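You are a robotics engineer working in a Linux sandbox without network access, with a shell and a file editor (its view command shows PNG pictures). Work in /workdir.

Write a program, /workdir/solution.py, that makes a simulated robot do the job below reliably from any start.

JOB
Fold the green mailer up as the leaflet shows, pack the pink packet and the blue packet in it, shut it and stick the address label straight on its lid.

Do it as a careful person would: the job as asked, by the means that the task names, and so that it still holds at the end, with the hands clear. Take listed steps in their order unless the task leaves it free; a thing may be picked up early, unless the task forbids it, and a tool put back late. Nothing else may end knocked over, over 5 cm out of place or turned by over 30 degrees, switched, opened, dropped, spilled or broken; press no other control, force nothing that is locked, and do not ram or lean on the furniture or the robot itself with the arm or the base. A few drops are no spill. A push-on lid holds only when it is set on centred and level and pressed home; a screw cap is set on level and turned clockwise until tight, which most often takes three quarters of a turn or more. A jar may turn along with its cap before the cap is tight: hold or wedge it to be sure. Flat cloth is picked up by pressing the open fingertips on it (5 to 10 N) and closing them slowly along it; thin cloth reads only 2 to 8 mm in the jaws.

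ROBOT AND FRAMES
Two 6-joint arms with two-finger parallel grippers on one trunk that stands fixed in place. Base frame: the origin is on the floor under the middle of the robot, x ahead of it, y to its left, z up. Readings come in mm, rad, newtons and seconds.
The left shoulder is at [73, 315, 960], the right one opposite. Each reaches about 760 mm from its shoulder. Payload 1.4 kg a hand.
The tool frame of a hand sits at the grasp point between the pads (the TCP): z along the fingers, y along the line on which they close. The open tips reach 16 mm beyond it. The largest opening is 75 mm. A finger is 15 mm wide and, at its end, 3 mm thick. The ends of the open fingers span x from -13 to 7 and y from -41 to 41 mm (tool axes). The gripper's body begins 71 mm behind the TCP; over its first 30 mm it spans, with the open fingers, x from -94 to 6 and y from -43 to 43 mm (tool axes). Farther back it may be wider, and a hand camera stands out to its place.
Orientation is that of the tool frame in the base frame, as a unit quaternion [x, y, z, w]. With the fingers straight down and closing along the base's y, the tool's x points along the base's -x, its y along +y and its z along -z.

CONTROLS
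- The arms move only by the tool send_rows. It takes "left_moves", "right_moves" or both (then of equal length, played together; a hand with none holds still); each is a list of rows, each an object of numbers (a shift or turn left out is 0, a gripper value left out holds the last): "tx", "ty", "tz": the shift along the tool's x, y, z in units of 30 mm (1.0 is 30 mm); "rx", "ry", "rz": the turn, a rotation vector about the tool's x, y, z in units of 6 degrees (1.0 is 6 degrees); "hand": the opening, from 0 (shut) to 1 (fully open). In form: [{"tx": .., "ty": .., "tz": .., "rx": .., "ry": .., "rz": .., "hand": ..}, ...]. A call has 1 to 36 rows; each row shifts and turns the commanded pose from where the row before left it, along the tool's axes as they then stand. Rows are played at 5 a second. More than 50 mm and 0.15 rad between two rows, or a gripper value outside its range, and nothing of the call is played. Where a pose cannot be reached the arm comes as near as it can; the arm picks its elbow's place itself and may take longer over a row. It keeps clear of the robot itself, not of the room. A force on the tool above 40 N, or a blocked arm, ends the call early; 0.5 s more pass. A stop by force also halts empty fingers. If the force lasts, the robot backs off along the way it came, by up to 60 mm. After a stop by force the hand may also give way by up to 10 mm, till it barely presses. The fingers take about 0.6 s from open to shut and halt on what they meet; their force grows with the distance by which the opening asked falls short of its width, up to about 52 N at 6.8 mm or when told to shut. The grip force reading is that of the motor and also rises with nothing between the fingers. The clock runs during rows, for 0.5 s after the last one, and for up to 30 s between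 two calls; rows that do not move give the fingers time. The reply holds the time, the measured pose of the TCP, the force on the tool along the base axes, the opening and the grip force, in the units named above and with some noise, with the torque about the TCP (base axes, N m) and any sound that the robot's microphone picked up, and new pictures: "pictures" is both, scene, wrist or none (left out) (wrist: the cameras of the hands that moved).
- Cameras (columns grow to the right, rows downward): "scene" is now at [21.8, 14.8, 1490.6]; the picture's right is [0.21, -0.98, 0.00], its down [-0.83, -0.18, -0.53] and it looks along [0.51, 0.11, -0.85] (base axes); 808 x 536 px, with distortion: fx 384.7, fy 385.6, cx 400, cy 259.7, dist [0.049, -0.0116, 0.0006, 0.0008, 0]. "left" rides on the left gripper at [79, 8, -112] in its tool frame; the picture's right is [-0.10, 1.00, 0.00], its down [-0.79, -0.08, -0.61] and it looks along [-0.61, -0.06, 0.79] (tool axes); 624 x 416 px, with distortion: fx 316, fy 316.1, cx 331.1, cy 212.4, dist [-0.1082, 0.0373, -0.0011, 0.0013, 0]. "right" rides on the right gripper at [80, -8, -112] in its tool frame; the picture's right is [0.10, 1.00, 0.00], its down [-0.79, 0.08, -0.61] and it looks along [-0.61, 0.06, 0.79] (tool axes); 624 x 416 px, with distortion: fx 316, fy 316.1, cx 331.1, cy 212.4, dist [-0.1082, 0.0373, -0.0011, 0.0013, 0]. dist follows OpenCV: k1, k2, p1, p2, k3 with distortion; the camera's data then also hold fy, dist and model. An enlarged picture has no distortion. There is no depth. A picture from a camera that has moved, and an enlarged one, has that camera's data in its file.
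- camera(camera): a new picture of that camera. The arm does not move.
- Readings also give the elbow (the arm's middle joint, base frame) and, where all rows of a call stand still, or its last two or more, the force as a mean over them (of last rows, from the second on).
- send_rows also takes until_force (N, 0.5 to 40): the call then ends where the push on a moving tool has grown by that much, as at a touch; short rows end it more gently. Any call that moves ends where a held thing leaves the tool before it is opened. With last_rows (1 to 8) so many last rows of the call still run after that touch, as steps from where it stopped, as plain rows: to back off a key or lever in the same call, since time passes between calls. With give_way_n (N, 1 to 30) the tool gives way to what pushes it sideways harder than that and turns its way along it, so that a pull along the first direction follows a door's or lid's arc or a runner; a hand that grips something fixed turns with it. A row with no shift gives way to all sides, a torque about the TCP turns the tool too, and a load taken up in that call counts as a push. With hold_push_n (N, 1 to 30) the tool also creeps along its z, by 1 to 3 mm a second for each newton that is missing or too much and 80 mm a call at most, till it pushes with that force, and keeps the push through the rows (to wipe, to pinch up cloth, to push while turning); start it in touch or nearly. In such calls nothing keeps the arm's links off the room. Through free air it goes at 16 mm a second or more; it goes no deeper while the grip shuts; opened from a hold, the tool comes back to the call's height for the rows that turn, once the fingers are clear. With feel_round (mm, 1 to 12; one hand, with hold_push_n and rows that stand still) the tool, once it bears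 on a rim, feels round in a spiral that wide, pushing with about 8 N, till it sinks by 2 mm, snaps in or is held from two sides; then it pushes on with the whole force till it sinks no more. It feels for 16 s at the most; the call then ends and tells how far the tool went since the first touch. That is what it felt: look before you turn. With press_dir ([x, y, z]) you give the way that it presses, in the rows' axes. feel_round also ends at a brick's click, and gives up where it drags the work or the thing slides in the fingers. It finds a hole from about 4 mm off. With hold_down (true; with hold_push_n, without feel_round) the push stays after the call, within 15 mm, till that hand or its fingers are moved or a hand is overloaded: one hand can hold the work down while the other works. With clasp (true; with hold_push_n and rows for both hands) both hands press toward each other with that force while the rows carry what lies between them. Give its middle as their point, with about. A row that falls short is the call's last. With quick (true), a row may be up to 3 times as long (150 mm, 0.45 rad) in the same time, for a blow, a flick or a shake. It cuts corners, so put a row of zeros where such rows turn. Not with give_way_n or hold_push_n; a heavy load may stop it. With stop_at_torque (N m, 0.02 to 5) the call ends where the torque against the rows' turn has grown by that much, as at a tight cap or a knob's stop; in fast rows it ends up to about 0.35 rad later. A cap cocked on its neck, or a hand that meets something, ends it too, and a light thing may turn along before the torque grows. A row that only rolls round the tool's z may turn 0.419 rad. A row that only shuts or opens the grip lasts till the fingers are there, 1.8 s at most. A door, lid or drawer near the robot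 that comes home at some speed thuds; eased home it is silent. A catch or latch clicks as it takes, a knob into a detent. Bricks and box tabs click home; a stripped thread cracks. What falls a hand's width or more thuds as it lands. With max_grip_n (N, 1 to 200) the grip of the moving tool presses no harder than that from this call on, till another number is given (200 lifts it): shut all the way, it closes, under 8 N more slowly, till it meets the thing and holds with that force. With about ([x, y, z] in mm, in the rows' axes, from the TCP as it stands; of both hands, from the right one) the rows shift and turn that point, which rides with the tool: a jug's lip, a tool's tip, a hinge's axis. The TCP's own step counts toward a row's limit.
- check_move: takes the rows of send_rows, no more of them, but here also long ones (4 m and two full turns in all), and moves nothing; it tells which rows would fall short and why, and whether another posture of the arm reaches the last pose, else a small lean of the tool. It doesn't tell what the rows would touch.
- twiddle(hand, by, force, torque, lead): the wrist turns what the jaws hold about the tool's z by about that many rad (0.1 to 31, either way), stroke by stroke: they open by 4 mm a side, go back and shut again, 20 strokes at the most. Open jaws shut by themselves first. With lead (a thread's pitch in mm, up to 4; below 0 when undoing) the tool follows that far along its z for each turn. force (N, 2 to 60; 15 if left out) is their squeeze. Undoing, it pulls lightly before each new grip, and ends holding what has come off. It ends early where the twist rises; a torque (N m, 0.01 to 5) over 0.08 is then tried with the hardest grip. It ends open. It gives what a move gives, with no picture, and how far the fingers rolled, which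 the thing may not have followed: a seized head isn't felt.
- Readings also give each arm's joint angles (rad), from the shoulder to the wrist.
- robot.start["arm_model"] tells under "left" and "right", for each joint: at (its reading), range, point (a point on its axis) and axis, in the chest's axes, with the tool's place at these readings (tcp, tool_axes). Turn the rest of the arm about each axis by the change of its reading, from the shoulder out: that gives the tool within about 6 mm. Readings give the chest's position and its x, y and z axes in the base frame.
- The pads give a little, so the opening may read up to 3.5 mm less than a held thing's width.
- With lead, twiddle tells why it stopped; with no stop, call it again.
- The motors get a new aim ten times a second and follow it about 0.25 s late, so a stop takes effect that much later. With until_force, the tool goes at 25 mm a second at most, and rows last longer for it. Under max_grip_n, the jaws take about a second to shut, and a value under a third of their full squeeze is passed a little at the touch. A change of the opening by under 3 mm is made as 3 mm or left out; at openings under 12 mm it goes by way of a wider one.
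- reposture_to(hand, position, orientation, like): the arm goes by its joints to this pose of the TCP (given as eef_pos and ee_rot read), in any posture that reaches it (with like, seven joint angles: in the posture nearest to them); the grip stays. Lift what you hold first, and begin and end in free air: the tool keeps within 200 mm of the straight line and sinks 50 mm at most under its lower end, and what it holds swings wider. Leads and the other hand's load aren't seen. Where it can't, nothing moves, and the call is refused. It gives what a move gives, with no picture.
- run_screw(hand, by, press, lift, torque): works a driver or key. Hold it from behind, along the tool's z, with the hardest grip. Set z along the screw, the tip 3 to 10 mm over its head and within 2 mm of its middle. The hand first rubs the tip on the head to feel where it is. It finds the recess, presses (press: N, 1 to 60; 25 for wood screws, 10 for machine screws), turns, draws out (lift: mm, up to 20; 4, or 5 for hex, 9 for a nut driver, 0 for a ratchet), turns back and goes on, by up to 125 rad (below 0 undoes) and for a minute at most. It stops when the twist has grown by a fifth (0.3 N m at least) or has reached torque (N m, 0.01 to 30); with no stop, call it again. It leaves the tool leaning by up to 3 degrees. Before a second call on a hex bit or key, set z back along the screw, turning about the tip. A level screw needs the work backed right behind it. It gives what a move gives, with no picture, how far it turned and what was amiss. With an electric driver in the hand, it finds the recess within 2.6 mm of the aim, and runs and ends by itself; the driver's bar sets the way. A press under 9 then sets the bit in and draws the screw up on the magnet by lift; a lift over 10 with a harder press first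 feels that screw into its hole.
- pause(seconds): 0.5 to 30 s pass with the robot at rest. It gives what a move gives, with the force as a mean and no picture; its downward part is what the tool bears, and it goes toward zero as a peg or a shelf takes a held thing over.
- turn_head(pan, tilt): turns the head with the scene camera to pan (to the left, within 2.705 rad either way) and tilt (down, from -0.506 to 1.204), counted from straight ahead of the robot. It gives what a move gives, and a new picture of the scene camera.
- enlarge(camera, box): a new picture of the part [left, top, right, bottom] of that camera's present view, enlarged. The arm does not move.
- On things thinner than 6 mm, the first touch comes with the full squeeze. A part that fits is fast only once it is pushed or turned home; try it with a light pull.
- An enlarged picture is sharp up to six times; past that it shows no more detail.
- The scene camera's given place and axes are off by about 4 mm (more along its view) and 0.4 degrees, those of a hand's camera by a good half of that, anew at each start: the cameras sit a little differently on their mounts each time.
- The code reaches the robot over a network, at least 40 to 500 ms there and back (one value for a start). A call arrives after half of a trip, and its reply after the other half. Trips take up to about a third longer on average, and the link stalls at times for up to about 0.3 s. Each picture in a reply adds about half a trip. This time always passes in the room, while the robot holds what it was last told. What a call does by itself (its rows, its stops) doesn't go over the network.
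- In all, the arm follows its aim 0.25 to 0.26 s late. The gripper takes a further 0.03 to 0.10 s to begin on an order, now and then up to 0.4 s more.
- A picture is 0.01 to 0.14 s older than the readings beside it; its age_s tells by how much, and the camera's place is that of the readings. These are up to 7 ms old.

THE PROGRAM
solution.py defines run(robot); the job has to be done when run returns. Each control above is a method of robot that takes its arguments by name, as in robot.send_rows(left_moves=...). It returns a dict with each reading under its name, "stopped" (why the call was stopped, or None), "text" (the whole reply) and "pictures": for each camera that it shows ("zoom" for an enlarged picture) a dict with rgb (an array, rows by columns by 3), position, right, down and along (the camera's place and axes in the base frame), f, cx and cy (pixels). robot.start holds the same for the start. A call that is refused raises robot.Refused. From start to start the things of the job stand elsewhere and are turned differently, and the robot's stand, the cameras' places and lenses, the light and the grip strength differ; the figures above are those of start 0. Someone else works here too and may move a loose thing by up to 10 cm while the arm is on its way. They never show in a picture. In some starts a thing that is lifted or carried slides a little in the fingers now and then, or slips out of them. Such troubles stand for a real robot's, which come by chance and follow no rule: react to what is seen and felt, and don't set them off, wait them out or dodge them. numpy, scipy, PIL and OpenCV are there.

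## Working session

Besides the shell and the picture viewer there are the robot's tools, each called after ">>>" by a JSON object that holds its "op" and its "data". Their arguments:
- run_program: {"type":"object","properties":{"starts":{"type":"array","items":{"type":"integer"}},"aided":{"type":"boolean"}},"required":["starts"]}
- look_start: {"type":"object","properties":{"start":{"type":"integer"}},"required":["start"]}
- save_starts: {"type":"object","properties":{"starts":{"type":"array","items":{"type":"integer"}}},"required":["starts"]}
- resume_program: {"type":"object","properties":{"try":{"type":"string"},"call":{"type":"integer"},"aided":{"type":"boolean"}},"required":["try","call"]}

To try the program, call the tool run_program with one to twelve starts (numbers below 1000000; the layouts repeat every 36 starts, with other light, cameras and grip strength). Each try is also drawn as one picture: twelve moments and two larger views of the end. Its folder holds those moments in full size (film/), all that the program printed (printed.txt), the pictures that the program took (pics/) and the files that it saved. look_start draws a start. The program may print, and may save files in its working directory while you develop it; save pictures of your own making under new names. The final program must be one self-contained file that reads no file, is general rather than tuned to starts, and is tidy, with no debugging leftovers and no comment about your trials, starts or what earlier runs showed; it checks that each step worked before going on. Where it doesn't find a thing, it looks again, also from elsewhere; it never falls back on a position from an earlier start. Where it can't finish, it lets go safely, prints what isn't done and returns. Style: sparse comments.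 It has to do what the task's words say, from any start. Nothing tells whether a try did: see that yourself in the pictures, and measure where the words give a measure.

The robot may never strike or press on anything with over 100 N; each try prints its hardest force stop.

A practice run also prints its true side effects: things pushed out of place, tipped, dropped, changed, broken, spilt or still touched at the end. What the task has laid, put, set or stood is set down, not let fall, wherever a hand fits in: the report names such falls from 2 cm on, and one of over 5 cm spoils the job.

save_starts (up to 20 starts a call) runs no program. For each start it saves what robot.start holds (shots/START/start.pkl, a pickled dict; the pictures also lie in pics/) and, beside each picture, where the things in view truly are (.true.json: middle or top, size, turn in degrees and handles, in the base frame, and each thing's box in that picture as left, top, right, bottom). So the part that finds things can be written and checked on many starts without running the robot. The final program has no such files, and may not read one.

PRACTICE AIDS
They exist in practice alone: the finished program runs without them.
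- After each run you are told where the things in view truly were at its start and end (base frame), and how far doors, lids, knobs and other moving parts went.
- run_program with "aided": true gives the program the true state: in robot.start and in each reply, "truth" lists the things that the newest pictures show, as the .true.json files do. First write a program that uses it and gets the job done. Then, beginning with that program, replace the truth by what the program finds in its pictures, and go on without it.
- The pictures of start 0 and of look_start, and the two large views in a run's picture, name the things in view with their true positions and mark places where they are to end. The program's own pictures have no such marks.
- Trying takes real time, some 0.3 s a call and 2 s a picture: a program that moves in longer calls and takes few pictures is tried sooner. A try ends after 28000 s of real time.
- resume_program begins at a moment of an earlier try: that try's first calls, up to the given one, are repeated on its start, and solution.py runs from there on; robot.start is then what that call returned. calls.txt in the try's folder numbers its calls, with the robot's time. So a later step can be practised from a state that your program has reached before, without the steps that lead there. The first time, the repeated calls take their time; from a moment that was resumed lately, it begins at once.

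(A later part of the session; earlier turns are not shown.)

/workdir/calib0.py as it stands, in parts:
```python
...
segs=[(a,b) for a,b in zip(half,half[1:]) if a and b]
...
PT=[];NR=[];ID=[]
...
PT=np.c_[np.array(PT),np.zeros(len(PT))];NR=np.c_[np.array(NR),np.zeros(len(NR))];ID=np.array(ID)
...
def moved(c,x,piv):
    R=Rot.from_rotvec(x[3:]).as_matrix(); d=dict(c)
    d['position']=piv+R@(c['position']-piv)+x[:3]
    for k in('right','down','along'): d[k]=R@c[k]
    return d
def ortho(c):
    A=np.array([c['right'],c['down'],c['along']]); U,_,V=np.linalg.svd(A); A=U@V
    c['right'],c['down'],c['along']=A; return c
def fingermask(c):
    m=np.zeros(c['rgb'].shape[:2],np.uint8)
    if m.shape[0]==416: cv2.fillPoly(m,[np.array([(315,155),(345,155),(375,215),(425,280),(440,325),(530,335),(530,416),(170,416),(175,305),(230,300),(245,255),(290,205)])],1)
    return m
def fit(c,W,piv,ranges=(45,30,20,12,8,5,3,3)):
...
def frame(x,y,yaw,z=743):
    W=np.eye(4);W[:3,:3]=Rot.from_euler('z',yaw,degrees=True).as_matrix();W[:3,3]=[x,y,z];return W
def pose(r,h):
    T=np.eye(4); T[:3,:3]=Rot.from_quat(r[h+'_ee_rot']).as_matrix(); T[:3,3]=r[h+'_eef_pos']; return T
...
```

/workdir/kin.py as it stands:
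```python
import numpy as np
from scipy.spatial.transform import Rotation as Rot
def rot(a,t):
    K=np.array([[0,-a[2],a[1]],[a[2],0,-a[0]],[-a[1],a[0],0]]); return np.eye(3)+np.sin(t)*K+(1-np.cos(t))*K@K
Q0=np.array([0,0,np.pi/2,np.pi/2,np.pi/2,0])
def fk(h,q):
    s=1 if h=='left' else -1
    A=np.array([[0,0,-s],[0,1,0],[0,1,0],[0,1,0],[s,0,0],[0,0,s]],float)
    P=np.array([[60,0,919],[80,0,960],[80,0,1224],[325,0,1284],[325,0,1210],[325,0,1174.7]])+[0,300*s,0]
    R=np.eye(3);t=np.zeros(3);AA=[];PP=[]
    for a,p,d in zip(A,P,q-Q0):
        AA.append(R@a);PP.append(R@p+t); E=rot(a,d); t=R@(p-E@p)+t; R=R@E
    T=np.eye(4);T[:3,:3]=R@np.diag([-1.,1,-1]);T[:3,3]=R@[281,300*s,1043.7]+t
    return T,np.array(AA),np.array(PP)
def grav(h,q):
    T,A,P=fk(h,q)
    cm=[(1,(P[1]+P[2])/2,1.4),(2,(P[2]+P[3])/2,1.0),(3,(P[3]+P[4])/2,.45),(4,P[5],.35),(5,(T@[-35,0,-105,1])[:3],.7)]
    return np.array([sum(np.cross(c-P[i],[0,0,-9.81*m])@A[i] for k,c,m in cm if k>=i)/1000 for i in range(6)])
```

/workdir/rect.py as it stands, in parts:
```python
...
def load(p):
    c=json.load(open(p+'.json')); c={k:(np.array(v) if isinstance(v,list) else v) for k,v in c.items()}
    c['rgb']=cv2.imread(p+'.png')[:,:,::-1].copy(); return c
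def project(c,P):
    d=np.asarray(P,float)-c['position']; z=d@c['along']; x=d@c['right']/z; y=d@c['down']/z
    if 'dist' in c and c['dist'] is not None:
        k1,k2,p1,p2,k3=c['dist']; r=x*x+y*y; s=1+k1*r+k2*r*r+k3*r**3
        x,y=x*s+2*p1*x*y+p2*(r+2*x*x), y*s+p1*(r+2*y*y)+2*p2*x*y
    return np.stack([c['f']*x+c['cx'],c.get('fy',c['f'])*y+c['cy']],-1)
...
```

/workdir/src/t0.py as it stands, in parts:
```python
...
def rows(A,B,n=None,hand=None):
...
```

```bash
cd /workdir; cat >> kin.py <<'E'
LO=np.array([-2.58,-1.535,.035,-1.535,.035,-2.059]);HI=np.array([3.0,2.059,3.054,1.535,3.106,2.059])
def ik(h,T,q=None,it=60):
    q=np.array([.5,.6,1.5,1.,1.57,0]) if q is None else q.copy()
    for _ in range(it):
        M,A,P=fk(h,q); e=np.r_[T[:3,3]-M[:3,3],200*Rot.from_matrix(T[:3,:3]@M[:3,:3].T).as_rotvec()]
        if np.abs(e).max()<.01: break
        J=np.vstack([np.cross(A,M[:3,3]-P).T,200*A.T]); d=np.linalg.solve(J.T@J+4*np.eye(6),J.T@e)
        q=np.clip(q+d*min(1,.4/np.abs(d).max()),LO,HI)
    return q,np.abs(e).max()
E
python3 - <<'E'
import pickle
from calib0 import *
from kin import *
log=pickle.load(open('runs/005_start25/log.pkl','rb'))
prev={}
for i,r in enumerate(log):
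    if 'cmd' in r and (i+1==len(log) or 'cmd' not in log[i+1]):
        h=r['h']; qm=np.array(r[h+'_joint angles'])[[0,1,3,4,5,6]]; qc,_=ik(h,r['cmd'],qm); qp,_=ik(h,pose(r,h),qm)
        print(h,np.degrees(qp-qc),np.degrees(qp-qm),np.sign(qm-prev.get(h,qm)).astype(int),r[h+'_mean force'] if h+'_mean force' in r else ''); prev[h]=qm
E
```

```text
right [ 0.13  0.26  0.16  0.03  0.63 -0.09] [ 0.03 -0.08  0.05 -0.07  0.1  -0.03] [0 0 0 0 0 0] 
left [-0.08 -0.72  0.78 -0.31 -0.38 -0.19] [-0.08 -0.    0.01  0.    0.01 -0.08] [0 0 0 0 0 0] [-2.27, 1.77, -0.34]
left [-0.38 -0.75 -0.03  0.12 -0.11  0.44] [-0.   -0.02 -0.07  0.04 -0.01  0.04] [ 1  1  1 -1  1 -1] [-0.19, 0.07, 0.85]
left [-0.29 -0.49  0.49 -0.    0.    0.48] [ 0.05  0.05  0.02  0.08 -0.01  0.04] [ 1  1 -1  1  1 -1] [-1.97, 1.59, 0.11]
left [-0.18  0.81 -0.39  0.13  0.33  0.37] [ 0.02  0.   -0.04  0.04  0.11  0.06] [ 1 -1  1 -1 -1 -1] [1.7, -1.42, -0.24]
left [ 0.01 -0.49  0.18  0.79 -0.27 -0.59] [ 0.05 -0.03 -0.06  0.03 -0.06 -0.  ] [-1  1 -1 -1  1  1] [-1.95, 1.08, 0.35]
left [ 0.25  0.79 -0.8   0.69  0.52 -0.15] [ 0.03 -0.06  0.16 -0.11  0.03  0.04] [-1 -1  1  1 -1  1] [1.82, -1.01, -0.72]
left [-0.33  0.58 -0.38 -0.11 -0.28  0.45] [ 0.01  0.    0.06  0.02 -0.02  0.1 ] [ 1 -1  1  1 -1 -1] [1.55, -0.78, -0.65]
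left [ 0.02 -0.6   0.03  0.98  0.66 -0.75] [ 0.02  0.04  0.05  0.05 -0.01 -0.1 ] [-1  1 -1 -1 -1  1] [-2.17, 0.43, 0.66]
left [-0.11 -0.68  0.66 -0.19 -0.2  -0.2 ] [ 0.06 -0.1   0.22 -0.11  0.06  0.03] [ 1  1 -1  1  1  1] [-1.91, 2.58, 0.42]
left [ 0.1   0.79 -0.55  0.41  0.33 -0.28] [-0.03 -0.02 -0.01 -0.03  0.03  0.  ] [-1 -1  1 -1 -1  1] [2.31, -1.18, -0.13]
right [-0.08 -1.34  1.59 -1.04 -0.58 -0.07] [-0.08 -0.11  0.19 -0.15  0.04  0.04] [ 1  1 -1 -1 -1  1] [-2.55, -1.99, -0.37]
right [-0.17 -0.82  0.17 -0.08  0.04  0.39] [ 0.03  0.03  0.01 -0.05  0.02 -0.01] [ 1  1  1 -1  1 -1] [0.29, -0.12, 0.66]
right [ 0.01 -0.8   0.72 -0.15  0.03  0.62] [-0.05  0.04 -0.1   0.1   0.01  0.06] [ 1  1 -1  1  0 -1] [-2.15, -1.72, 0.32]
right [-0.11  0.69 -0.16  0.15  0.43  0.24] [-0.03 -0.06  0.02  0.05  0.04 -0.  ] [ 1 -1  1 -1 -1 -1] [1.88, 1.52, -0.8]
right [ 0.14 -0.28 -0.16  0.33 -0.57 -0.56] [-0.05  0.06 -0.11  0.08 -0.08  0.03] [-1  1 -1 -1  1  1] [-1.58, -1.02, 0.46]
right [ 0.07  0.88 -0.44  0.42  0.37 -0.7 ] [-0.03  0.04 -0.    0.08 -0.    0.01] [-1 -1  1  1 -1  1] [1.7, 1.14, -1.03]
right [-0.19  0.93 -0.97  0.59 -0.18  0.35] [ 0.03 -0.04 -0.07  0.08  0.08 -0.01] [ 1 -1  1  1 -1 -1] [1.19, 0.8, -0.63]
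right [ 0.22 -0.56 -0.11  0.75  0.55 -0.67] [-0.01  0.07 -0.21  0.34 -0.01 -0.2 ] [-1  1 -1 -1 -1  1] [-2.07, 0.38, 0.47]
right [-0.05 -0.88  0.65 -0.2  -0.21  0.16] [ 0.06  0.11 -0.13  0.11  0.16  0.21] [ 1  1 -1  1  1  1] [-1.34, -2.33, 0.24]
right [ 0.2   1.14 -0.87  0.7   0.33 -0.39] [-0.04 -0.01 -0.1   0.09 -0.08  0.01] [-1 -1  1 -1 -1  1] [2.44, 0.99, -0.12]
right [0.62 0.4  0.23 0.08 0.63 0.74] [-0.   -0.    0.01 -0.02  0.05  0.  ] [-1 -1  1  1  1 -1] 
```

```bash
cd /workdir; cat > gen_cal.py <<'E'
import numpy as np,pickle
from kin import *
from calib0 import PT,frame,project,fingermask
DOWN=np.diag([-1.,1,-1])
def P(p,yaw=0,pitch=0,roll=0):
    T=np.eye(4); T[:3,:3]=Rot.from_euler('ZYX',[yaw,-pitch,roll],degrees=True).as_matrix()@DOWN; T[:3,3]=p; return T
rng=np.random.default_rng(0); W=frame(390,-9,-90); Q=PT@W[:3,:3].T+W[:3,3]
m=fingermask({'rgb':np.zeros((416,624,3))})
out=[]
while len(out)<50:
    T=P([rng.uniform(230,560),rng.uniform(-120,260),rng.uniform(830,950)],rng.uniform(-150,70),rng.uniform(-25,45),rng.uniform(-45,45))
    q,e=ik('left',T)
    if e>.1 or (q<LO+.15).any() or (q>HI-.15).any() or abs(q[4]-1.57)>1.1: continue
    R=T[:3,:3]; c=dict(position=T[:3,3]+R@[79,8,-112],right=R@[-.1,1,0],down=R@[-.79,-.08,-.61],along=R@[-.61,-.06,.79],f=316,cx=331,cy=212)
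    p=project(c,Q); ok=((Q-c['position'])@c['along']>0)&(p>5).all(1)&(p<[618,410]).all(1); ok[ok]=m[p[ok,1].astype(int),p[ok,0].astype(int)]==0
    if ok.mean()<.5 or c['position'][2]<840: continue
    out.append(q)
out=np.array(out); order=[0]
while len(order)<len(out):
    d=np.linalg.norm((out-out[order[-1]])*[2,2,2,1,1,1],axis=1); d[order]=99; order.append(d.argmin())
print(np.round(out[order],3).tolist()); print(out.min(0),out.max(0))
open('tmp/calq.txt','w').write(str(np.round(out[order],3).tolist()))
E
python3 gen_cal.py | tail -1
{ cat kin.py; sed -n '1,19p' src/t0.py; echo "QS=$(cat tmp/calq.txt)"; cat <<'E'
def run(robot):
    r=robot.start; log=[]
    cmd={h:pose(r,h) for h in('left','right')}
    qs={h:np.array(r[h+'_joint angles'])[[0,1,3,4,5,6]] for h in cmd}
    def goq(h,q):
        n=int(np.abs(q-qs[h]).max()/.07)+1; R=[]
        for i in range(1,n+1):
            T=fk(h,qs[h]+(q-qs[h])*i/n)[0]; R+=rows(cmd[h],T,hand=0); cmd[h]=T
        R+=[{}]*3
        qs[h]=q
        while R: r=robot.send_rows(**{h+'_moves':R[:36]}); R=R[36:]
        return r
    park=np.array([-.3,-.1,1.8,1.4,1.57,0])
    for h in cmd: goq(h,park)
    log.append(('scene',None,robot.enlarge(camera='scene',box=[280,150,520,350])['pictures']['zoom'],None,None))
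    for h in cmd:
        for k,q in enumerate(QS):
            q=np.array(q); p=qs[h]; r=goq(h,q); log.append((h,r,robot.camera(camera=h)['pictures'][h],q,p))
            if k%10==3:
                for s in(1,-1):
                    goq(h,q+s*.06); r=goq(h,q); log.append((h,r,robot.camera(camera=h)['pictures'][h],q,q+s*.06))
        goq(h,park)
    pickle.dump(log,open('log.pkl','wb'))
E
} > solution.py
```

```text
[-0.1  -0.61  0.87 -0.24  0.69 -1.88] [1.19 1.03 2.86 1.38 2.37 1.91]
```

>>> {"op": "run_program", "data": {"starts": [25,61]}}

```text
start 25: the program ran to its end; ended at 407 s after 265 calls; force stops 0; side effects: none; picture: runs/006_start25/film.png
truly, at the start (base frame, mm): green mailer middle [390.0, -9.0, 742.0], turned -90.0 degrees; pink packet middle [367.0, 291.0, 749.0], turned -114.0 degrees; green mailer inside top [394.0, -9.0, 743.0], turned -90.0 degrees; blue packet middle [596.0, 221.0, 749.0], turned 99.0 degrees; address label middle [543.0, -362.0, 815.0], turned -86.0 degrees; green mailer right front ear middle [301.0, -120.0, 742.0], turned to -0.0 degrees (shut 90.0, open 0.0); green mailer right outer wall middle [390.0, -129.0, 742.0], turned to 0.0 degrees (shut 90.0, open 0.0); green mailer right wall top middle [390.0, -163.0, 742.0], turned to -0.0 degrees (shut 90.0, open 0.0); green mailer right inner wall middle [390.0, -198.0, 742.0], turned to -0.0 degrees (shut 90.0, open 0.0); green mailer front wall middle [300.0, -9.0, 742.0], turned to -0.0 degrees (shut 90.0, open 0.0); green mailer left front ear middle [301.0, 102.0, 742.0], turned to 0.0 degrees (shut 90.0, open 0.0); green mailer right back ear middle [479.0, -120.0, 742.0], turned to -0.0 degrees (shut 90.0, open 0.0); green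 mailer left wall top middle [390.0, 146.0, 742.0], turned to -0.0 degrees (shut 90.0, open 0.0); green mailer left outer wall middle [390.0, 111.0, 742.0], turned to 0.0 degrees (shut 90.0, open 0.0); green mailer left inner wall middle [390.0, 181.0, 742.0], turned to -0.0 degrees (shut 90.0, open 0.0); green mailer back wall middle [481.0, -8.0, 742.0], turned to -0.1 degrees (shut 90.0, open 0.0)
truly, at the end (base frame, mm): green mailer middle [390.0, -9.0, 742.0], turned -90.0 degrees; pink packet middle [367.0, 291.0, 749.0], turned -114.0 degrees; green mailer inside top [394.0, -9.0, 743.0], turned -90.0 degrees; blue packet middle [596.0, 221.0, 749.0], turned 99.0 degrees; address label middle [543.0, -362.0, 815.0], turned -86.0 degrees; green mailer right inner wall middle [390.0, -198.0, 742.0], turned to -0.0 degrees (shut 90.0, open 0.0); green mailer left inner wall middle [390.0, 181.0, 742.0], turned to -0.0 degrees (shut 90.0, open 0.0); green mailer right wall top middle [390.0, -163.0, 742.0], turned to -0.0 degrees (shut 90.0, open 0.0); green mailer right front ear middle [301.0, -120.0, 742.0], turned to -0.0 degrees (shut 90.0, open 0.0); green mailer left wall top middle [390.0, 146.0, 742.0], turned to -0.0 degrees (shut 90.0, open 0.0); green mailer right outer wall middle [390.0, -129.0, 742.0], turned to 0.0 degrees (shut 90.0, open 0.0); green mailer left front ear middle [301.0, 102.0, 742.0], turned to 0.0 degrees (shut 90.0, open 0.0); green mailer left outer wall middle [390.0, 111.0, 742.0], turned to 0.0 degrees (shut 90.0, open 0.0); label feeder middle [580.0, -359.0, 777.0], turned -86.0 degrees; teal swab middle [543.0, -539.0, 755.0], turned 1.0 degrees; green mailer right back ear middle [479.0, -120.0, 742.0], turned to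 -0.0 degrees (shut 90.0, open 0.0)
truly, parts that move: green mailer right front ear turns from 90 (shut) to 0 (open) degrees: -0 at the start, -0 to -0 on the way, -0 at the end; green mailer right outer wall turns from 90 (shut) to 0 (open) degrees: 0 at the start, 0 to 0 on the way, 0 at the end; green mailer right wall top turns from 90 (shut) to 0 (open) degrees: -0 at the start, -0 to -0 on the way, -0 at the end; green mailer right inner wall turns from 90 (shut) to 0 (open) degrees: -0 at the start, -0 to -0 on the way, -0 at the end; green mailer front wall turns from 90 (shut) to 0 (open) degrees: -0 at the start, -0 to -0 on the way, -0 at the end; green mailer left front ear turns from 90 (shut) to 0 (open) degrees: 0 at the start, 0 to 0 on the way, 0 at the end; green mailer right back ear turns from 90 (shut) to 0 (open) degrees: -0 at the start, -0 to -0 on the way, -0 at the end; green mailer left wall top turns from 90 (shut) to 0 (open) degrees: -0 at the start, -0 to -0 on the way, -0 at the end

start 61: the program ran to its end; ended at 470 s after 265 calls; force stops 0; side effects: none; picture: runs/006_start61/film.png
truly, at the start (base frame, mm): green mailer middle [390.0, -8.0, 742.0], turned -90.0 degrees; pink packet middle [366.0, 291.0, 749.0], turned -114.0 degrees; green mailer inside top [394.0, -8.0, 743.0], turned -90.0 degrees; blue packet middle [596.0, 221.0, 749.0], turned 99.0 degrees; address label middle [543.0, -362.0, 815.0], turned -86.0 degrees; green mailer left front ear middle [301.0, 103.0, 742.0], turned to 0.0 degrees (shut 90.0, open 0.0); green mailer right front ear middle [301.0, -120.0, 742.0], turned to -0.0 degrees (shut 90.0, open 0.0); green mailer front wall middle [300.0, -9.0, 742.0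], turned to -0.0 degrees (shut 90.0, open 0.0); green mailer left wall top middle [390.0, 146.0, 742.0], turned to -0.0 degrees (shut 90.0, open 0.0); green mailer left outer wall middle [390.0, 112.0, 742.0], turned to 0.0 degrees (shut 90.0, open 0.0); green mailer left inner wall middle [390.0, 181.0, 742.0], turned to -0.0 degrees (shut 90.0, open 0.0); green mailer right outer wall middle [390.0, -129.0, 742.0], turned to 0.0 degrees (shut 90.0, open 0.0); green mailer right wall top middle [390.0, -163.0, 742.0], turned to -0.0 degrees (shut 90.0, open 0.0); green mailer right inner wall middle [390.0, -198.0, 742.0], turned to -0.0 degrees (shut 90.0, open 0.0); green mailer left back ear middle [479.0, 103.0, 742.0], turned to -0.0 degrees (shut 90.0, open 0.0); green mailer right back ear middle [479.0, -120.0, 742.0], turned to -0.0 degrees (shut 90.0, open 0.0)
truly, at the end (base frame, mm): green mailer middle [390.0, -8.0, 742.0], turned -90.0 degrees; pink packet middle [366.0, 291.0, 749.0], turned -114.0 degrees; green mailer inside top [394.0, -8.0, 743.0], turned -90.0 degrees; blue packet middle [596.0, 221.0, 749.0], turned 99.0 degrees; address label middle [543.0, -362.0, 815.0], turned -86.0 degrees; green mailer right inner wall middle [390.0, -198.0, 742.0], turned to -0.0 degrees (shut 90.0, open 0.0); green mailer left inner wall middle [390.0, 181.0, 742.0], turned to -0.0 degrees (shut 90.0, open 0.0); green mailer right wall top middle [390.0, -163.0, 742.0], turned to -0.0 degrees (shut 90.0, open 0.0); green mailer right front ear middle [301.0, -120.0, 742.0], turned to -0.0 degrees (shut 90.0, open 0.0); green mailer left wall top middle [390.0, 146.0, 742.0], turned to -0.0 degrees (shut 90.0, open 0.0); green mailer right outer wall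 middle [390.0, -129.0, 742.0], turned to 0.0 degrees (shut 90.0, open 0.0); green mailer left front ear middle [301.0, 103.0, 742.0], turned to 0.0 degrees (shut 90.0, open 0.0); green mailer left outer wall middle [390.0, 112.0, 742.0], turned to 0.0 degrees (shut 90.0, open 0.0); label feeder middle [580.0, -359.0, 777.0], turned -86.0 degrees; green mailer right back ear middle [479.0, -120.0, 742.0], turned to -0.0 degrees (shut 90.0, open 0.0); teal swab middle [543.0, -539.0, 755.0], turned 1.0 degrees
truly, parts that move: green mailer left front ear turns from 90 (shut) to 0 (open) degrees: 0 at the start, 0 to 0 on the way, 0 at the end; green mailer right front ear turns from 90 (shut) to 0 (open) degrees: -0 at the start, -0 to -0 on the way, -0 at the end; green mailer front wall turns from 90 (shut) to 0 (open) degrees: -0 at the start, -0 to -0 on the way, -0 at the end; green mailer left wall top turns from 90 (shut) to 0 (open) degrees: -0 at the start, -0 to -0 on the way, -0 at the end; green mailer left outer wall turns from 90 (shut) to 0 (open) degrees: 0 at the start, 0 to 0 on the way, 0 at the end; green mailer left inner wall turns from 90 (shut) to 0 (open) degrees: -0 at the start, -0 to -0 on the way, -0 at the end; green mailer right outer wall turns from 90 (shut) to 0 (open) degrees: 0 at the start, 0 to 0 on the way, 0 at the end; green mailer right wall top turns from 90 (shut) to 0 (open) degrees: -0 at the start, -0 to -0 on the way, -0 at the end
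```

```bash
cd /workdir
cat > calib3.py <<'E'
import pickle,sys,numpy as np
from calib0 import *
out={}
acc={}
for s,y in((25,-8.6),(61,-8.4)):
    log=pickle.load(open(f'runs/006_start{s}/log.pkl','rb')); W=frame(390,y,-90); o=[]
    for h,r,c,q,qp in log[1:]:
        c=ortho(c); T=pose(r,h); x,res,ok,J=fit(c,W,T[:3,3])
        o.append((h,r,x,J,q,qp,np.median(abs(res)),len(res)))
        d=moved(c,x,T[:3,3]); P=(PT@W[:3,:3].T+W[:3,3])[ok]; N=(NR@W[:3,:3].T)[ok]
        p=project(d,P); t=project(d,P+np.cross([0,0,1],N))-p; t/=np.linalg.norm(t,axis=1)[:,None]
        sc=np.abs(np.sum((project(d,P+N)-p)*np.c_[t[:,1],-t[:,0]],1))
        for i,e,k in zip(ID[ok],res,sc): acc.setdefault(i%(len(segs)//2),[]).append((e,k))
    out[s]=o
    print(np.round([a[6] for a in o],1))
pickle.dump(out,open('tmp/cal2.pkl','wb'))
for i in sorted(acc):
    a=np.array(acc[i]); a=a[abs(a[:,0])<3]; f=np.polyfit(a[:,1],a[:,0],1); print(segs[i],len(a),'grow mm',round(float(-np.median(a[:,0]/a[:,1])),2),f)
E
time python3 calib3.py
```

```text
[0.4 0.3 0.1 0.4 0.4 0.4 0.4 0.2 0.4 0.3 0.2 0.3 0.4 0.3 0.3 0.3 0.2 0.3 0.4 0.4 0.2 0.2 0.2 0.2 0.3 0.4 0.3 0.3 0.4 0.3 0.2 0.4 0.5 0.4 0.5 0.4 0.2 0.5 0.2
 0.1 0.1 0.2 0.3 0.2 0.3 0.3 0.3 0.3 0.2 0.3 0.3 0.3 0.3 0.4 0.2 0.2 0.2 0.2 0.5 0.4 0.4 0.4 0.2 0.4 0.4 0.4 0.5 0.4 0.4 0.4 0.2 0.4 0.5 0.4 0.3 0.4 0.4 0.4
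 0.4 0.5 0.3 0.2 0.4 0.4 0.3 0.2 0.4 0.4 0.3 0.4 0.2 0.5 0.5 0.5 0.5 0.5 0.2 0.5 0.3 0.4 0.3 0.4 0.3 0.2 0.4 0.2 0.4 0.2 0.3 0.2 0.3 0.4 0.3 0.4 0.2 0.2 0.3
 0.3 0.4 0.4]
[0.2 0.2 0.2 0.3 0.3 0.3 0.3 0.2 0.2 0.2 0.2 0.2 0.3 0.2 0.2 0.2 0.2 0.2 0.2 0.3 0.2 0.3 0.2 0.2 0.2 0.3 0.2 0.3 0.3 0.3 0.2 0.3 0.3 0.4 0.4 0.3 0.2 0.3 0.2
 0.1 0.1 0.2 0.2 0.2 0.3 0.2 0.2 0.2 0.2 0.2 0.2 0.2 0.2 0.2 0.2 0.2 0.3 0.2 0.4 0.3 0.3 0.2 0.2 0.2 0.2 0.2 0.3 0.2 0.3 0.3 0.3 0.2 0.3 0.2 0.2 0.2 0.2 0.2
 0.2 0.3 0.2 0.2 0.2 0.3 0.2 0.3 0.3 0.2 0.2 0.2 0.2 0.3 0.3 0.4 0.4 0.3 0.2 0.3 0.2 0.2 0.2 0.2 0.2 0.2 0.3 0.2 0.3 0.2 0.2 0.3 0.2 0.3 0.3 0.3 0.2 0.3 0.2
 0.2 0.3 0.3]
((10.5, -122.2), (85.3, -122.2)) 6714 grow mm 0.01 [-0.1   0.08]
((85.3, -122.2), (85.3, -120.5)) 136 grow mm 0.56 [-0.73  0.12]
((85.3, -120.5), (115.3, -118.2)) 2801 grow mm -0.05 [ 0.06 -0.02]
((115.3, -118.2), (139.5, -104.5)) 2433 grow mm -0.02 [ 0.5  -0.52]
((139.5, -104.5), (139.5, -65.5)) 3739 grow mm -0.05 [0.06 0.02]
((139.5, -65.5), (136, -62.5)) 299 grow mm -0.54 [0.3  0.27]
((140, -60.3), (152, -60.3)) 1196 grow mm -0.01 [-0.96  1.07]
((152, -60.3), (152, -56.5)) 266 grow mm 0.35 [-0.78  0.35]
((152, -56.5), (218.8, -53.5)) 6207 grow mm -0.32 [-0.42  0.77]
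((218.8, -53.5), (218.8, -44)) 721 grow mm 0.22 [-0.57  0.23]
((218.8, -18), (218.8, 18)) 3426 grow mm 0.4 [-0.56  0.06]
((218.8, 44), (218.8, 53.5)) 854 grow mm 0.24 [-0.57  0.2 ]
((218.8, 53.5), (152, 56.5)) 7216 grow mm -0.71 [-0.15  0.6 ]
((152, 56.5), (152, 60.3)) 326 grow mm -0.37 [-0.95  0.81]
((152, 60.3), (140, 60.3)) 1425 grow mm -0.51 [-0.34  0.61]
((136, 62.5), (139.5, 65.5)) 311 grow mm -0.71 [-0.22  0.77]
((139.5, 65.5), (139.5, 104.5)) 4586 grow mm 0.15 [-0.03 -0.05]
((139.5, 104.5), (115.3, 118.2)) 3071 grow mm -0.36 [0.37 0.02]
((115.3, 118.2), (92, 120)) 2358 grow mm -0.5 [0.47 0.05]
((95, 129), (105, 137)) 1337 grow mm -2.25 [0.23 1.38]
((105, 137), (118, 152)) 1974 grow mm -1.41 [0.09 0.96]
((118, 152), (131, 172)) 2227 grow mm -1.21 [0.26 0.69]
((131, 172), (131, 211)) 3831 grow mm -0.2 [0.09 0.14]
((131, 211), (77.7, 229)) 4925 grow mm 0.6 [-0.57 -0.03]
((77.7, 229), (77.7, 236.5)) 433 grow mm -0.56 [-0.95  0.76]
((77.7, 236.5), (72.5, 236.5)) 222 grow mm -0.16 [-0.65  0.29]
((72.5, 236.5), (72.5, 271.5)) 2970 grow mm -0.66 [0.03 0.33]
((72.5, 271.5), (70.8, 280)) 533 grow mm -0.77 [0.7  0.11]
((70.8, 280), (66, 287)) 528 grow mm -0.41 [0.46 0.03]
((66, 287), (59, 291.8)) 522 grow mm 0.01 [0.   0.01]
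((59, 291.8), (50.5, 293.5)) 526 grow mm 0.01 [ 0.08 -0.04]
((50.5, 293.5), (0, 293.5)) 4414 grow mm -0.11 [0.03 0.03]
((79.3, 18.7), (79.3, 43.3)) 2234 grow mm -0.02 [-0.27  0.22]
((79.3, 43.3), (83.7, 43.3)) 202 grow mm -0.36 [-0.4   0.69]
((83.7, 43.3), (83.7, 18.7)) 2139 grow mm -0.85 [-0.06  0.84]
((83.7, 18.7), (79.3, 18.7)) 243 grow mm 0.19 [ 0.12 -0.34]
((79.3, -43.3), (79.3, -18.699999999999996)) 2089 grow mm -0.01 [ 0.   -0.01]
((79.3, -18.699999999999996), (83.7, -18.699999999999996)) 194 grow mm 0.04 [ 0.04 -0.18]
((83.7, -18.699999999999996), (83.7, -43.3)) 1988 grow mm -0.73 [0.21 0.54]
((83.7, -43.3), (79.3, -43.3)) 229 grow mm -0.18 [ 0.54 -0.26]
real	0m20.445s
user	0m19.539s
sys	0m1.071s
```

```bash
cd /workdir; python3 - <<'E'
import re
s=open('calib0.py').read()
s=re.sub(r"half=\[.*\]\n","half=[(10.5,-122.2),(85.4,-122.2),(85.4,-120.5),(115.3,-118.2),(139.5,-104.4),(139.5,-65.5),(136,-62.7),None,(140,-60.1),(152,-60.1),(152,-56.1),(219.1,-53),(219.1,-44),None,(219.1,-18),(219.1,18),None,(219.1,44),(219.1,53),(152,56.1),(152,60.1),(140,60.1),None,(136,62.9),(139.5,65.7),(139.5,104.2),(115.3,117.9),(92,119.6),None,(93.7,130.8),(104,138.4),(117,152.8),(130.7,173.5),(130.7,211.6),(77.3,229.6),(77.3,236.4),(72,236.4),(72,271.5),(70.2,279.8),(65.8,286.9),(59,291.8),(50.5,293.4),(0,293.4)]\n",s,1)
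s=s.replace("83.7","84.1")
open('calib0.py','w').write(s)
E
python3 calib3.py | tail -40 | awk '{printf "%s ", $8}'; echo
cat > calib4.py <<'E'
import pickle,numpy as np
from calib0 import *
from kin import *
J6=[0,1,3,4,5,6]
data=pickle.load(open('tmp/cal2.pkl','rb'))
def skew(v): return np.array([[0,-v[2],v[1]],[v[2],0,-v[0]],[-v[1],v[0],0]])
def prep(s,h):
    out=[]
    for hh,r,x,Jc,qc,qp,_,n in data[s]:
        if hh!=h: continue
        q=np.array(r[h+'_joint angles'])[J6]; out.append((q,x,Jc,qc,qp,r))
    return out
def design(h,q,qp,qc,feats,dq0):
    T,A,P=fk(h,q+dq0/2); J=np.vstack([np.cross(A,T[:3,3]-P).T,A.T]); R=T[:3,:3]; g=grav(h,q)
    cols=[J/57.3]; names=['c']
    cam=np.zeros((6,6)); cam[:3,:3]=R*2; cam[3:,3:]=R*.005; cam[:3,3:]=skew(R@[79,0,-112])@R*.005; cols.append(cam); names.append('cam')
    base=np.zeros((6,6)); base[:3,:3]=np.eye(3); base[3:,3:]=np.eye(3)*.003; base[:3,3:]=-skew(T[:3,3]-[390,0,743])*.003
    cols.append(base*(3 if 'base' in feats else .5)); names.append('base')
    F={'k':g/[1,10,5,1,1,1],'g':q-[.6,.4,1.8,.6,1.5,0],'b':np.sign(qc-qp),'bg':np.tanh(g/.03),'s1':np.sin(q),'c1':np.cos(q),'s2':np.sin(2*q),'c2':np.cos(2*q),'lag':np.degrees(qc-q)}
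    for f in feats:
        if f in F: cols.append(J*F[f]/57.3); names.append(f)
    if 'len' in feats:
        c=np.zeros((6,6))
        for i in range(3): d=P[i+2]-P[i+1]; c[:3,i]=d/np.linalg.norm(d)
        c[:3,3]=A[1]; c[:3,4]=np.cross(A[1],A[0]); cols.append(c*2); names.append('len')
    if 'ax' in feats:
        for k in range(2):
            c=np.zeros((6,6))
            for i in range(6):
                d=(P[i+1] if i<5 else T[:3,3])-P[i]; a=np.cross(A[i],d); a/=np.linalg.norm(a)
                if k: a=np.cross(A[i],a)
                c[:,i]=np.r_[np.cross(a,T[:3,3]-P[i]),a]/57.3*.5
            cols.append(c); names.append('ax')
    return np.hstack(cols),names
if __name__=='__main__':
  for s in data:
    for h in('left','right'):
        D=prep(s,h); dq0=np.zeros(6)
        for feats in([],[],['k'],['g'],['b'],['bg'],['s1','c1'],['s2','c2'],['len'],['base'],['ax'],['g','k','b','bg','s1','c1','s2','c2','len','base','ax']):
            X=[design(h,q,qp,qc,feats,dq0) for q,x,Jc,qc,qp,r in D]; names=X[0][1]; X=np.array([a for a,_ in X]); Y=np.array([d[1] for d in D])
            w=np.array([2,2,2,400,400,400]); A=(X*w[:,None]).reshape(-1,X.shape[2]); pr=np.ones(X.shape[2]); pr[:6]=.2
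            p=np.linalg.solve(A.T@A+np.diag(pr**2),A.T@(Y*w).ravel()); e=Y-X@p
            if not feats: dq0=np.radians(p[:6])
            print(s,h,feats,np.sqrt((e**2).mean(0))*[1,1,1,57.3,57.3,57.3])
        for i,n in enumerate(names): print('   ',n,p[6*i:6*i+6])
E
python3 calib4.py | head -56
```

```text
-0.04 0.42 -0.1 -0.02 0.01 -0.38 0.02 0.47 -0.05 0.03 0.13 -0.0 -0.32 -0.25 -0.37 -0.57 0.1 -0.18 -0.18 -0.35 -0.03 -0.21 -0.08 0.15 -0.4 0.01 -0.32 -0.34 -0.05 0.04 0.03 0.0 0.02 -0.45 -0.51 0.16 0.04 0.01 -0.38 -0.15 
25 left [] [0.81 1.07 0.81 0.15 0.19 0.21]
25 left [] [0.81 1.07 0.79 0.15 0.19 0.21]
25 left ['k'] [0.78 1.01 0.7  0.13 0.13 0.18]
25 left ['g'] [0.75 1.02 0.74 0.14 0.2  0.19]
25 left ['b'] [0.73 0.85 0.75 0.14 0.17 0.14]
25 left ['bg'] [0.73 1.03 0.76 0.15 0.13 0.17]
25 left ['s1', 'c1'] [0.66 0.96 0.74 0.13 0.18 0.19]
25 left ['s2', 'c2'] [0.66 0.95 0.74 0.13 0.18 0.2 ]
25 left ['len'] [0.66 0.99 0.66 0.14 0.2  0.21]
25 left ['base'] [0.82 1.08 0.66 0.15 0.2  0.21]
25 left ['ax'] [0.88 1.   0.72 0.14 0.18 0.2 ]
25 left ['g', 'k', 'b', 'bg', 's1', 'c1', 's2', 'c2', 'len', 'base', 'ax'] [0.42 0.63 0.57 0.1  0.09 0.1 ]
    c [-0.46  0.58 -0.8  -1.26 -1.48 -2.41]
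    cam [ 0.14  0.24 -0.91  0.08 -0.31 -0.05]
    base [-1.73  1.33  1.08  0.17 -2.25  0.25]
    g [-0.25 -0.23 -0.19 -0.19 -0.08  0.26]
    k [ 0.    0.6   0.08 -0.07  0.86 -0.03]
    b [-0.13 -0.01 -0.01 -0.03 -0.06 -0.03]
    bg [ 0.    0.02 -0.03  0.12  0.09  0.15]
    s1 [ 0.   -0.06  0.09 -0.16 -0.06 -0.46]
    c1 [ 0.3   0.33  0.06  0.02 -0.   -0.  ]
    s2 [ 0.11 -0.08  0.03  0.12 -0.28  0.12]
    c2 [-0.21 -0.03  0.07 -0.03  0.   -0.02]
    len [ 1.48  0.93 -0.31 -0.34  0.56  0.  ]
    ax [ 0.15  0.04 -0.08  0.14  0.11  0.04]
    ax [ 0.42 -0.12 -0.07 -0.18 -0.05 -0.13]
25 right [] [1.19 1.03 0.84 0.2  0.27 0.26]
25 right [] [1.12 1.01 0.81 0.21 0.28 0.27]
25 right ['k'] [0.95 0.99 0.77 0.24 0.21 0.23]
25 right ['g'] [0.88 0.96 0.84 0.24 0.26 0.24]
25 right ['b'] [1.   0.83 0.77 0.21 0.25 0.19]
25 right ['bg'] [0.99 0.98 0.82 0.23 0.22 0.22]
25 right ['s1', 'c1'] [0.83 0.97 0.82 0.25 0.25 0.23]
25 right ['s2', 'c2'] [0.84 0.98 0.8  0.25 0.24 0.25]
25 right ['len'] [0.83 1.17 0.7  0.2  0.27 0.27]
25 right ['base'] [1.   0.92 0.77 0.16 0.28 0.26]
25 right ['ax'] [1.11 1.11 0.81 0.18 0.24 0.24]
25 right ['g', 'k', 'b', 'bg', 's1', 'c1', 's2', 'c2', 'len', 'base', 'ax'] [0.57 0.68 0.59 0.12 0.16 0.12]
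    c [-0.66  0.43  0.86  4.05  2.02  3.36]
    cam [ 0.35 -0.11 -0.28 -0.11 -0.42  0.07]
    base [ 4.11  1.19  1.43  0.07 -2.87  2.51]
    g [ 0.09 -0.05 -0.08 -0.01 -0.12  0.05]
    k [ 0.    1.24  0.34 -0.12  0.75  0.01]
    b [-0.14 -0.03 -0.01 -0.02 -0.02 -0.05]
    bg [0.   0.02 0.03 0.1  0.02 0.15]
    s1 [ 0.1  -0.17 -1.29 -0.19  0.31 -0.07]
    c1 [ 0.07 -0.2   0.3  -0.17  0.06  0.01]
    s2 [-0.11 -0.23 -0.19  0.08 -0.06  0.01]
    c2 [ 0.02  0.19 -0.24  0.17  0.15 -0.01]
    len [ 0.9   0.85 -0.46  0.11 -0.11  0.  ]
    ax [-0.09  0.09 -0.2   0.   -0.38 -0.56]
    ax [ 0.   -0.05  0.05 -0.15 -0.07  0.18]
61 left [] [0.79 0.87 0.7  0.14 0.18 0.19]
61 left [] [0.78 0.87 0.68 0.14 0.19 0.19]
61 left ['k'] [0.66 0.8  0.53 0.1  0.13 0.16]
61 left ['g'] [0.69 0.84 0.56 0.11 0.18 0.17]<stdin>:3: DeprecationWarning: 'count' is passed as positional argument
```

```bash
cd /workdir; cat > calib5.py <<'E'
from calib4 import *
for s in data:
    for h in('left','right'):
        D=prep(s,h)
        E=np.degrees([d[0]-d[3] for d in D]); S=np.array([np.clip((d[3]-d[4])/.02,-1,1) for d in D]); G=np.array([grav(h,d[0]) for d in D])
        o=[]
        for i in range(6):
            A=np.c_[S[:,i],np.ones(len(S)),G[:,i]-G[:,i].mean()]; p=np.linalg.lstsq(A,E[:,i],rcond=None)[0]; o.append(np.r_[p,(E[:,i]-A@p).std()])
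        print(s,h,'lag',np.array(o)[:,0],'bias',np.array(o)[:,1],'res',np.array(o)[:,3])
        dq0=np.zeros(6)
        for it in range(2):
            X=[design(h,q,qp,qc,['k','b','bg','base'],dq0) for q,x,Jc,qc,qp,r in D]; names=X[0][1]; X=np.array([a for a,_ in X]); Y=np.array([d[1] for d in D])
            w=np.array([2,2,2,400,400,400]); A=(X*w[:,None]).reshape(-1,X.shape[2]); pr=np.ones(X.shape[2]); pr[:6]=.2
            p=np.linalg.solve(A.T@A+np.diag(pr**2),A.T@(Y*w).ravel()); e=Y-X@p; dq0=np.radians(p[:6])
        print('   rms',np.sqrt((e**2).mean(0))*[1,1,1,57.3,57.3,57.3])
        for i,n in enumerate(names): print('   ',n,p[6*i:6*i+6],end='' if i%2==0 else '\n')
E
python3 calib5.py
```

```text
25 left lag [-0.17 -0.52 -0.42 -0.23 -0.34 -0.37] bias [0.03 0.06 0.02 0.06 0.08 0.09] res [0.19 0.28 0.25 0.26 0.2  0.21]
   rms [0.64 0.73 0.6  0.12 0.1  0.1 ]
    c [-0.22  0.97 -0.82 -1.36 -1.68 -2.46]    cam [ 0.13  0.27 -1.52  0.23 -0.41 -0.06]
    base [-1.5   1.07  1.64  0.12 -2.12  0.29]    k [ 0.    0.34  0.03  0.28 -0.05  0.04]
    b [-0.13 -0.02 -0.   -0.02 -0.07 -0.03]    bg [ 0.    0.04 -0.03  0.12  0.07  0.17]
25 right lag [-0.19 -0.54 -0.34 -0.18 -0.37 -0.25] bias [ 0.03  0.02 -0.03  0.08 -0.01  0.05] res [0.18 0.23 0.24 0.28 0.18 0.23]
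   rms [0.81 0.71 0.7  0.14 0.17 0.14]
    c [-0.54  0.74  0.31  3.81  2.1   3.45]    cam [ 0.38 -0.13 -0.97 -0.37 -1.37  0.08]
    base [ 4.42  1.5   1.26 -0.11 -2.57  2.49]    k [ 0.    0.31 -0.08  0.41  0.5   0.19]
    b [-0.13 -0.03  0.   -0.01 -0.   -0.04]    bg [0.   0.03 0.01 0.06 0.04 0.22]
61 left lag [-0.15 -0.49 -0.37 -0.28 -0.32 -0.28] bias [ 0.07  0.07 -0.06  0.19  0.07  0.11] res [0.15 0.24 0.24 0.26 0.13 0.18]
   rms [0.51 0.47 0.39 0.08 0.09 0.08]
    c [-0.23  0.53 -0.49 -1.4  -1.71 -2.51]    cam [ 1.31  0.69 -1.22  0.14 -1.67 -0.18]
    base [-1.07  0.8   1.45  0.34 -2.19  0.17]    k [0.   0.5  0.02 0.33 0.3  0.05]
    b [-0.13 -0.02 -0.01 -0.02 -0.03 -0.04]    bg [ 0.    0.02 -0.02  0.09  0.07  0.13]
61 right lag [-0.2  -0.5  -0.32 -0.25 -0.36 -0.22] bias [-0.    0.02 -0.01  0.14  0.02  0.08] res [0.12 0.22 0.25 0.22 0.16 0.17]
   rms [0.46 0.55 0.44 0.08 0.09 0.11]
    c [-0.56  0.2   0.61  3.83  2.08  3.31]    cam [ 1.26 -0.02 -0.23  0.22 -0.88  0.05]
    base [ 4.79  1.73  0.61 -0.41 -2.46  2.58]    k [ 0.    0.46 -0.09  0.34  0.43  0.24]
    b [-0.14 -0.05  0.   -0.02 -0.   -0.04]    bg [0.   0.01 0.02 0.09 0.05 0.14]
```

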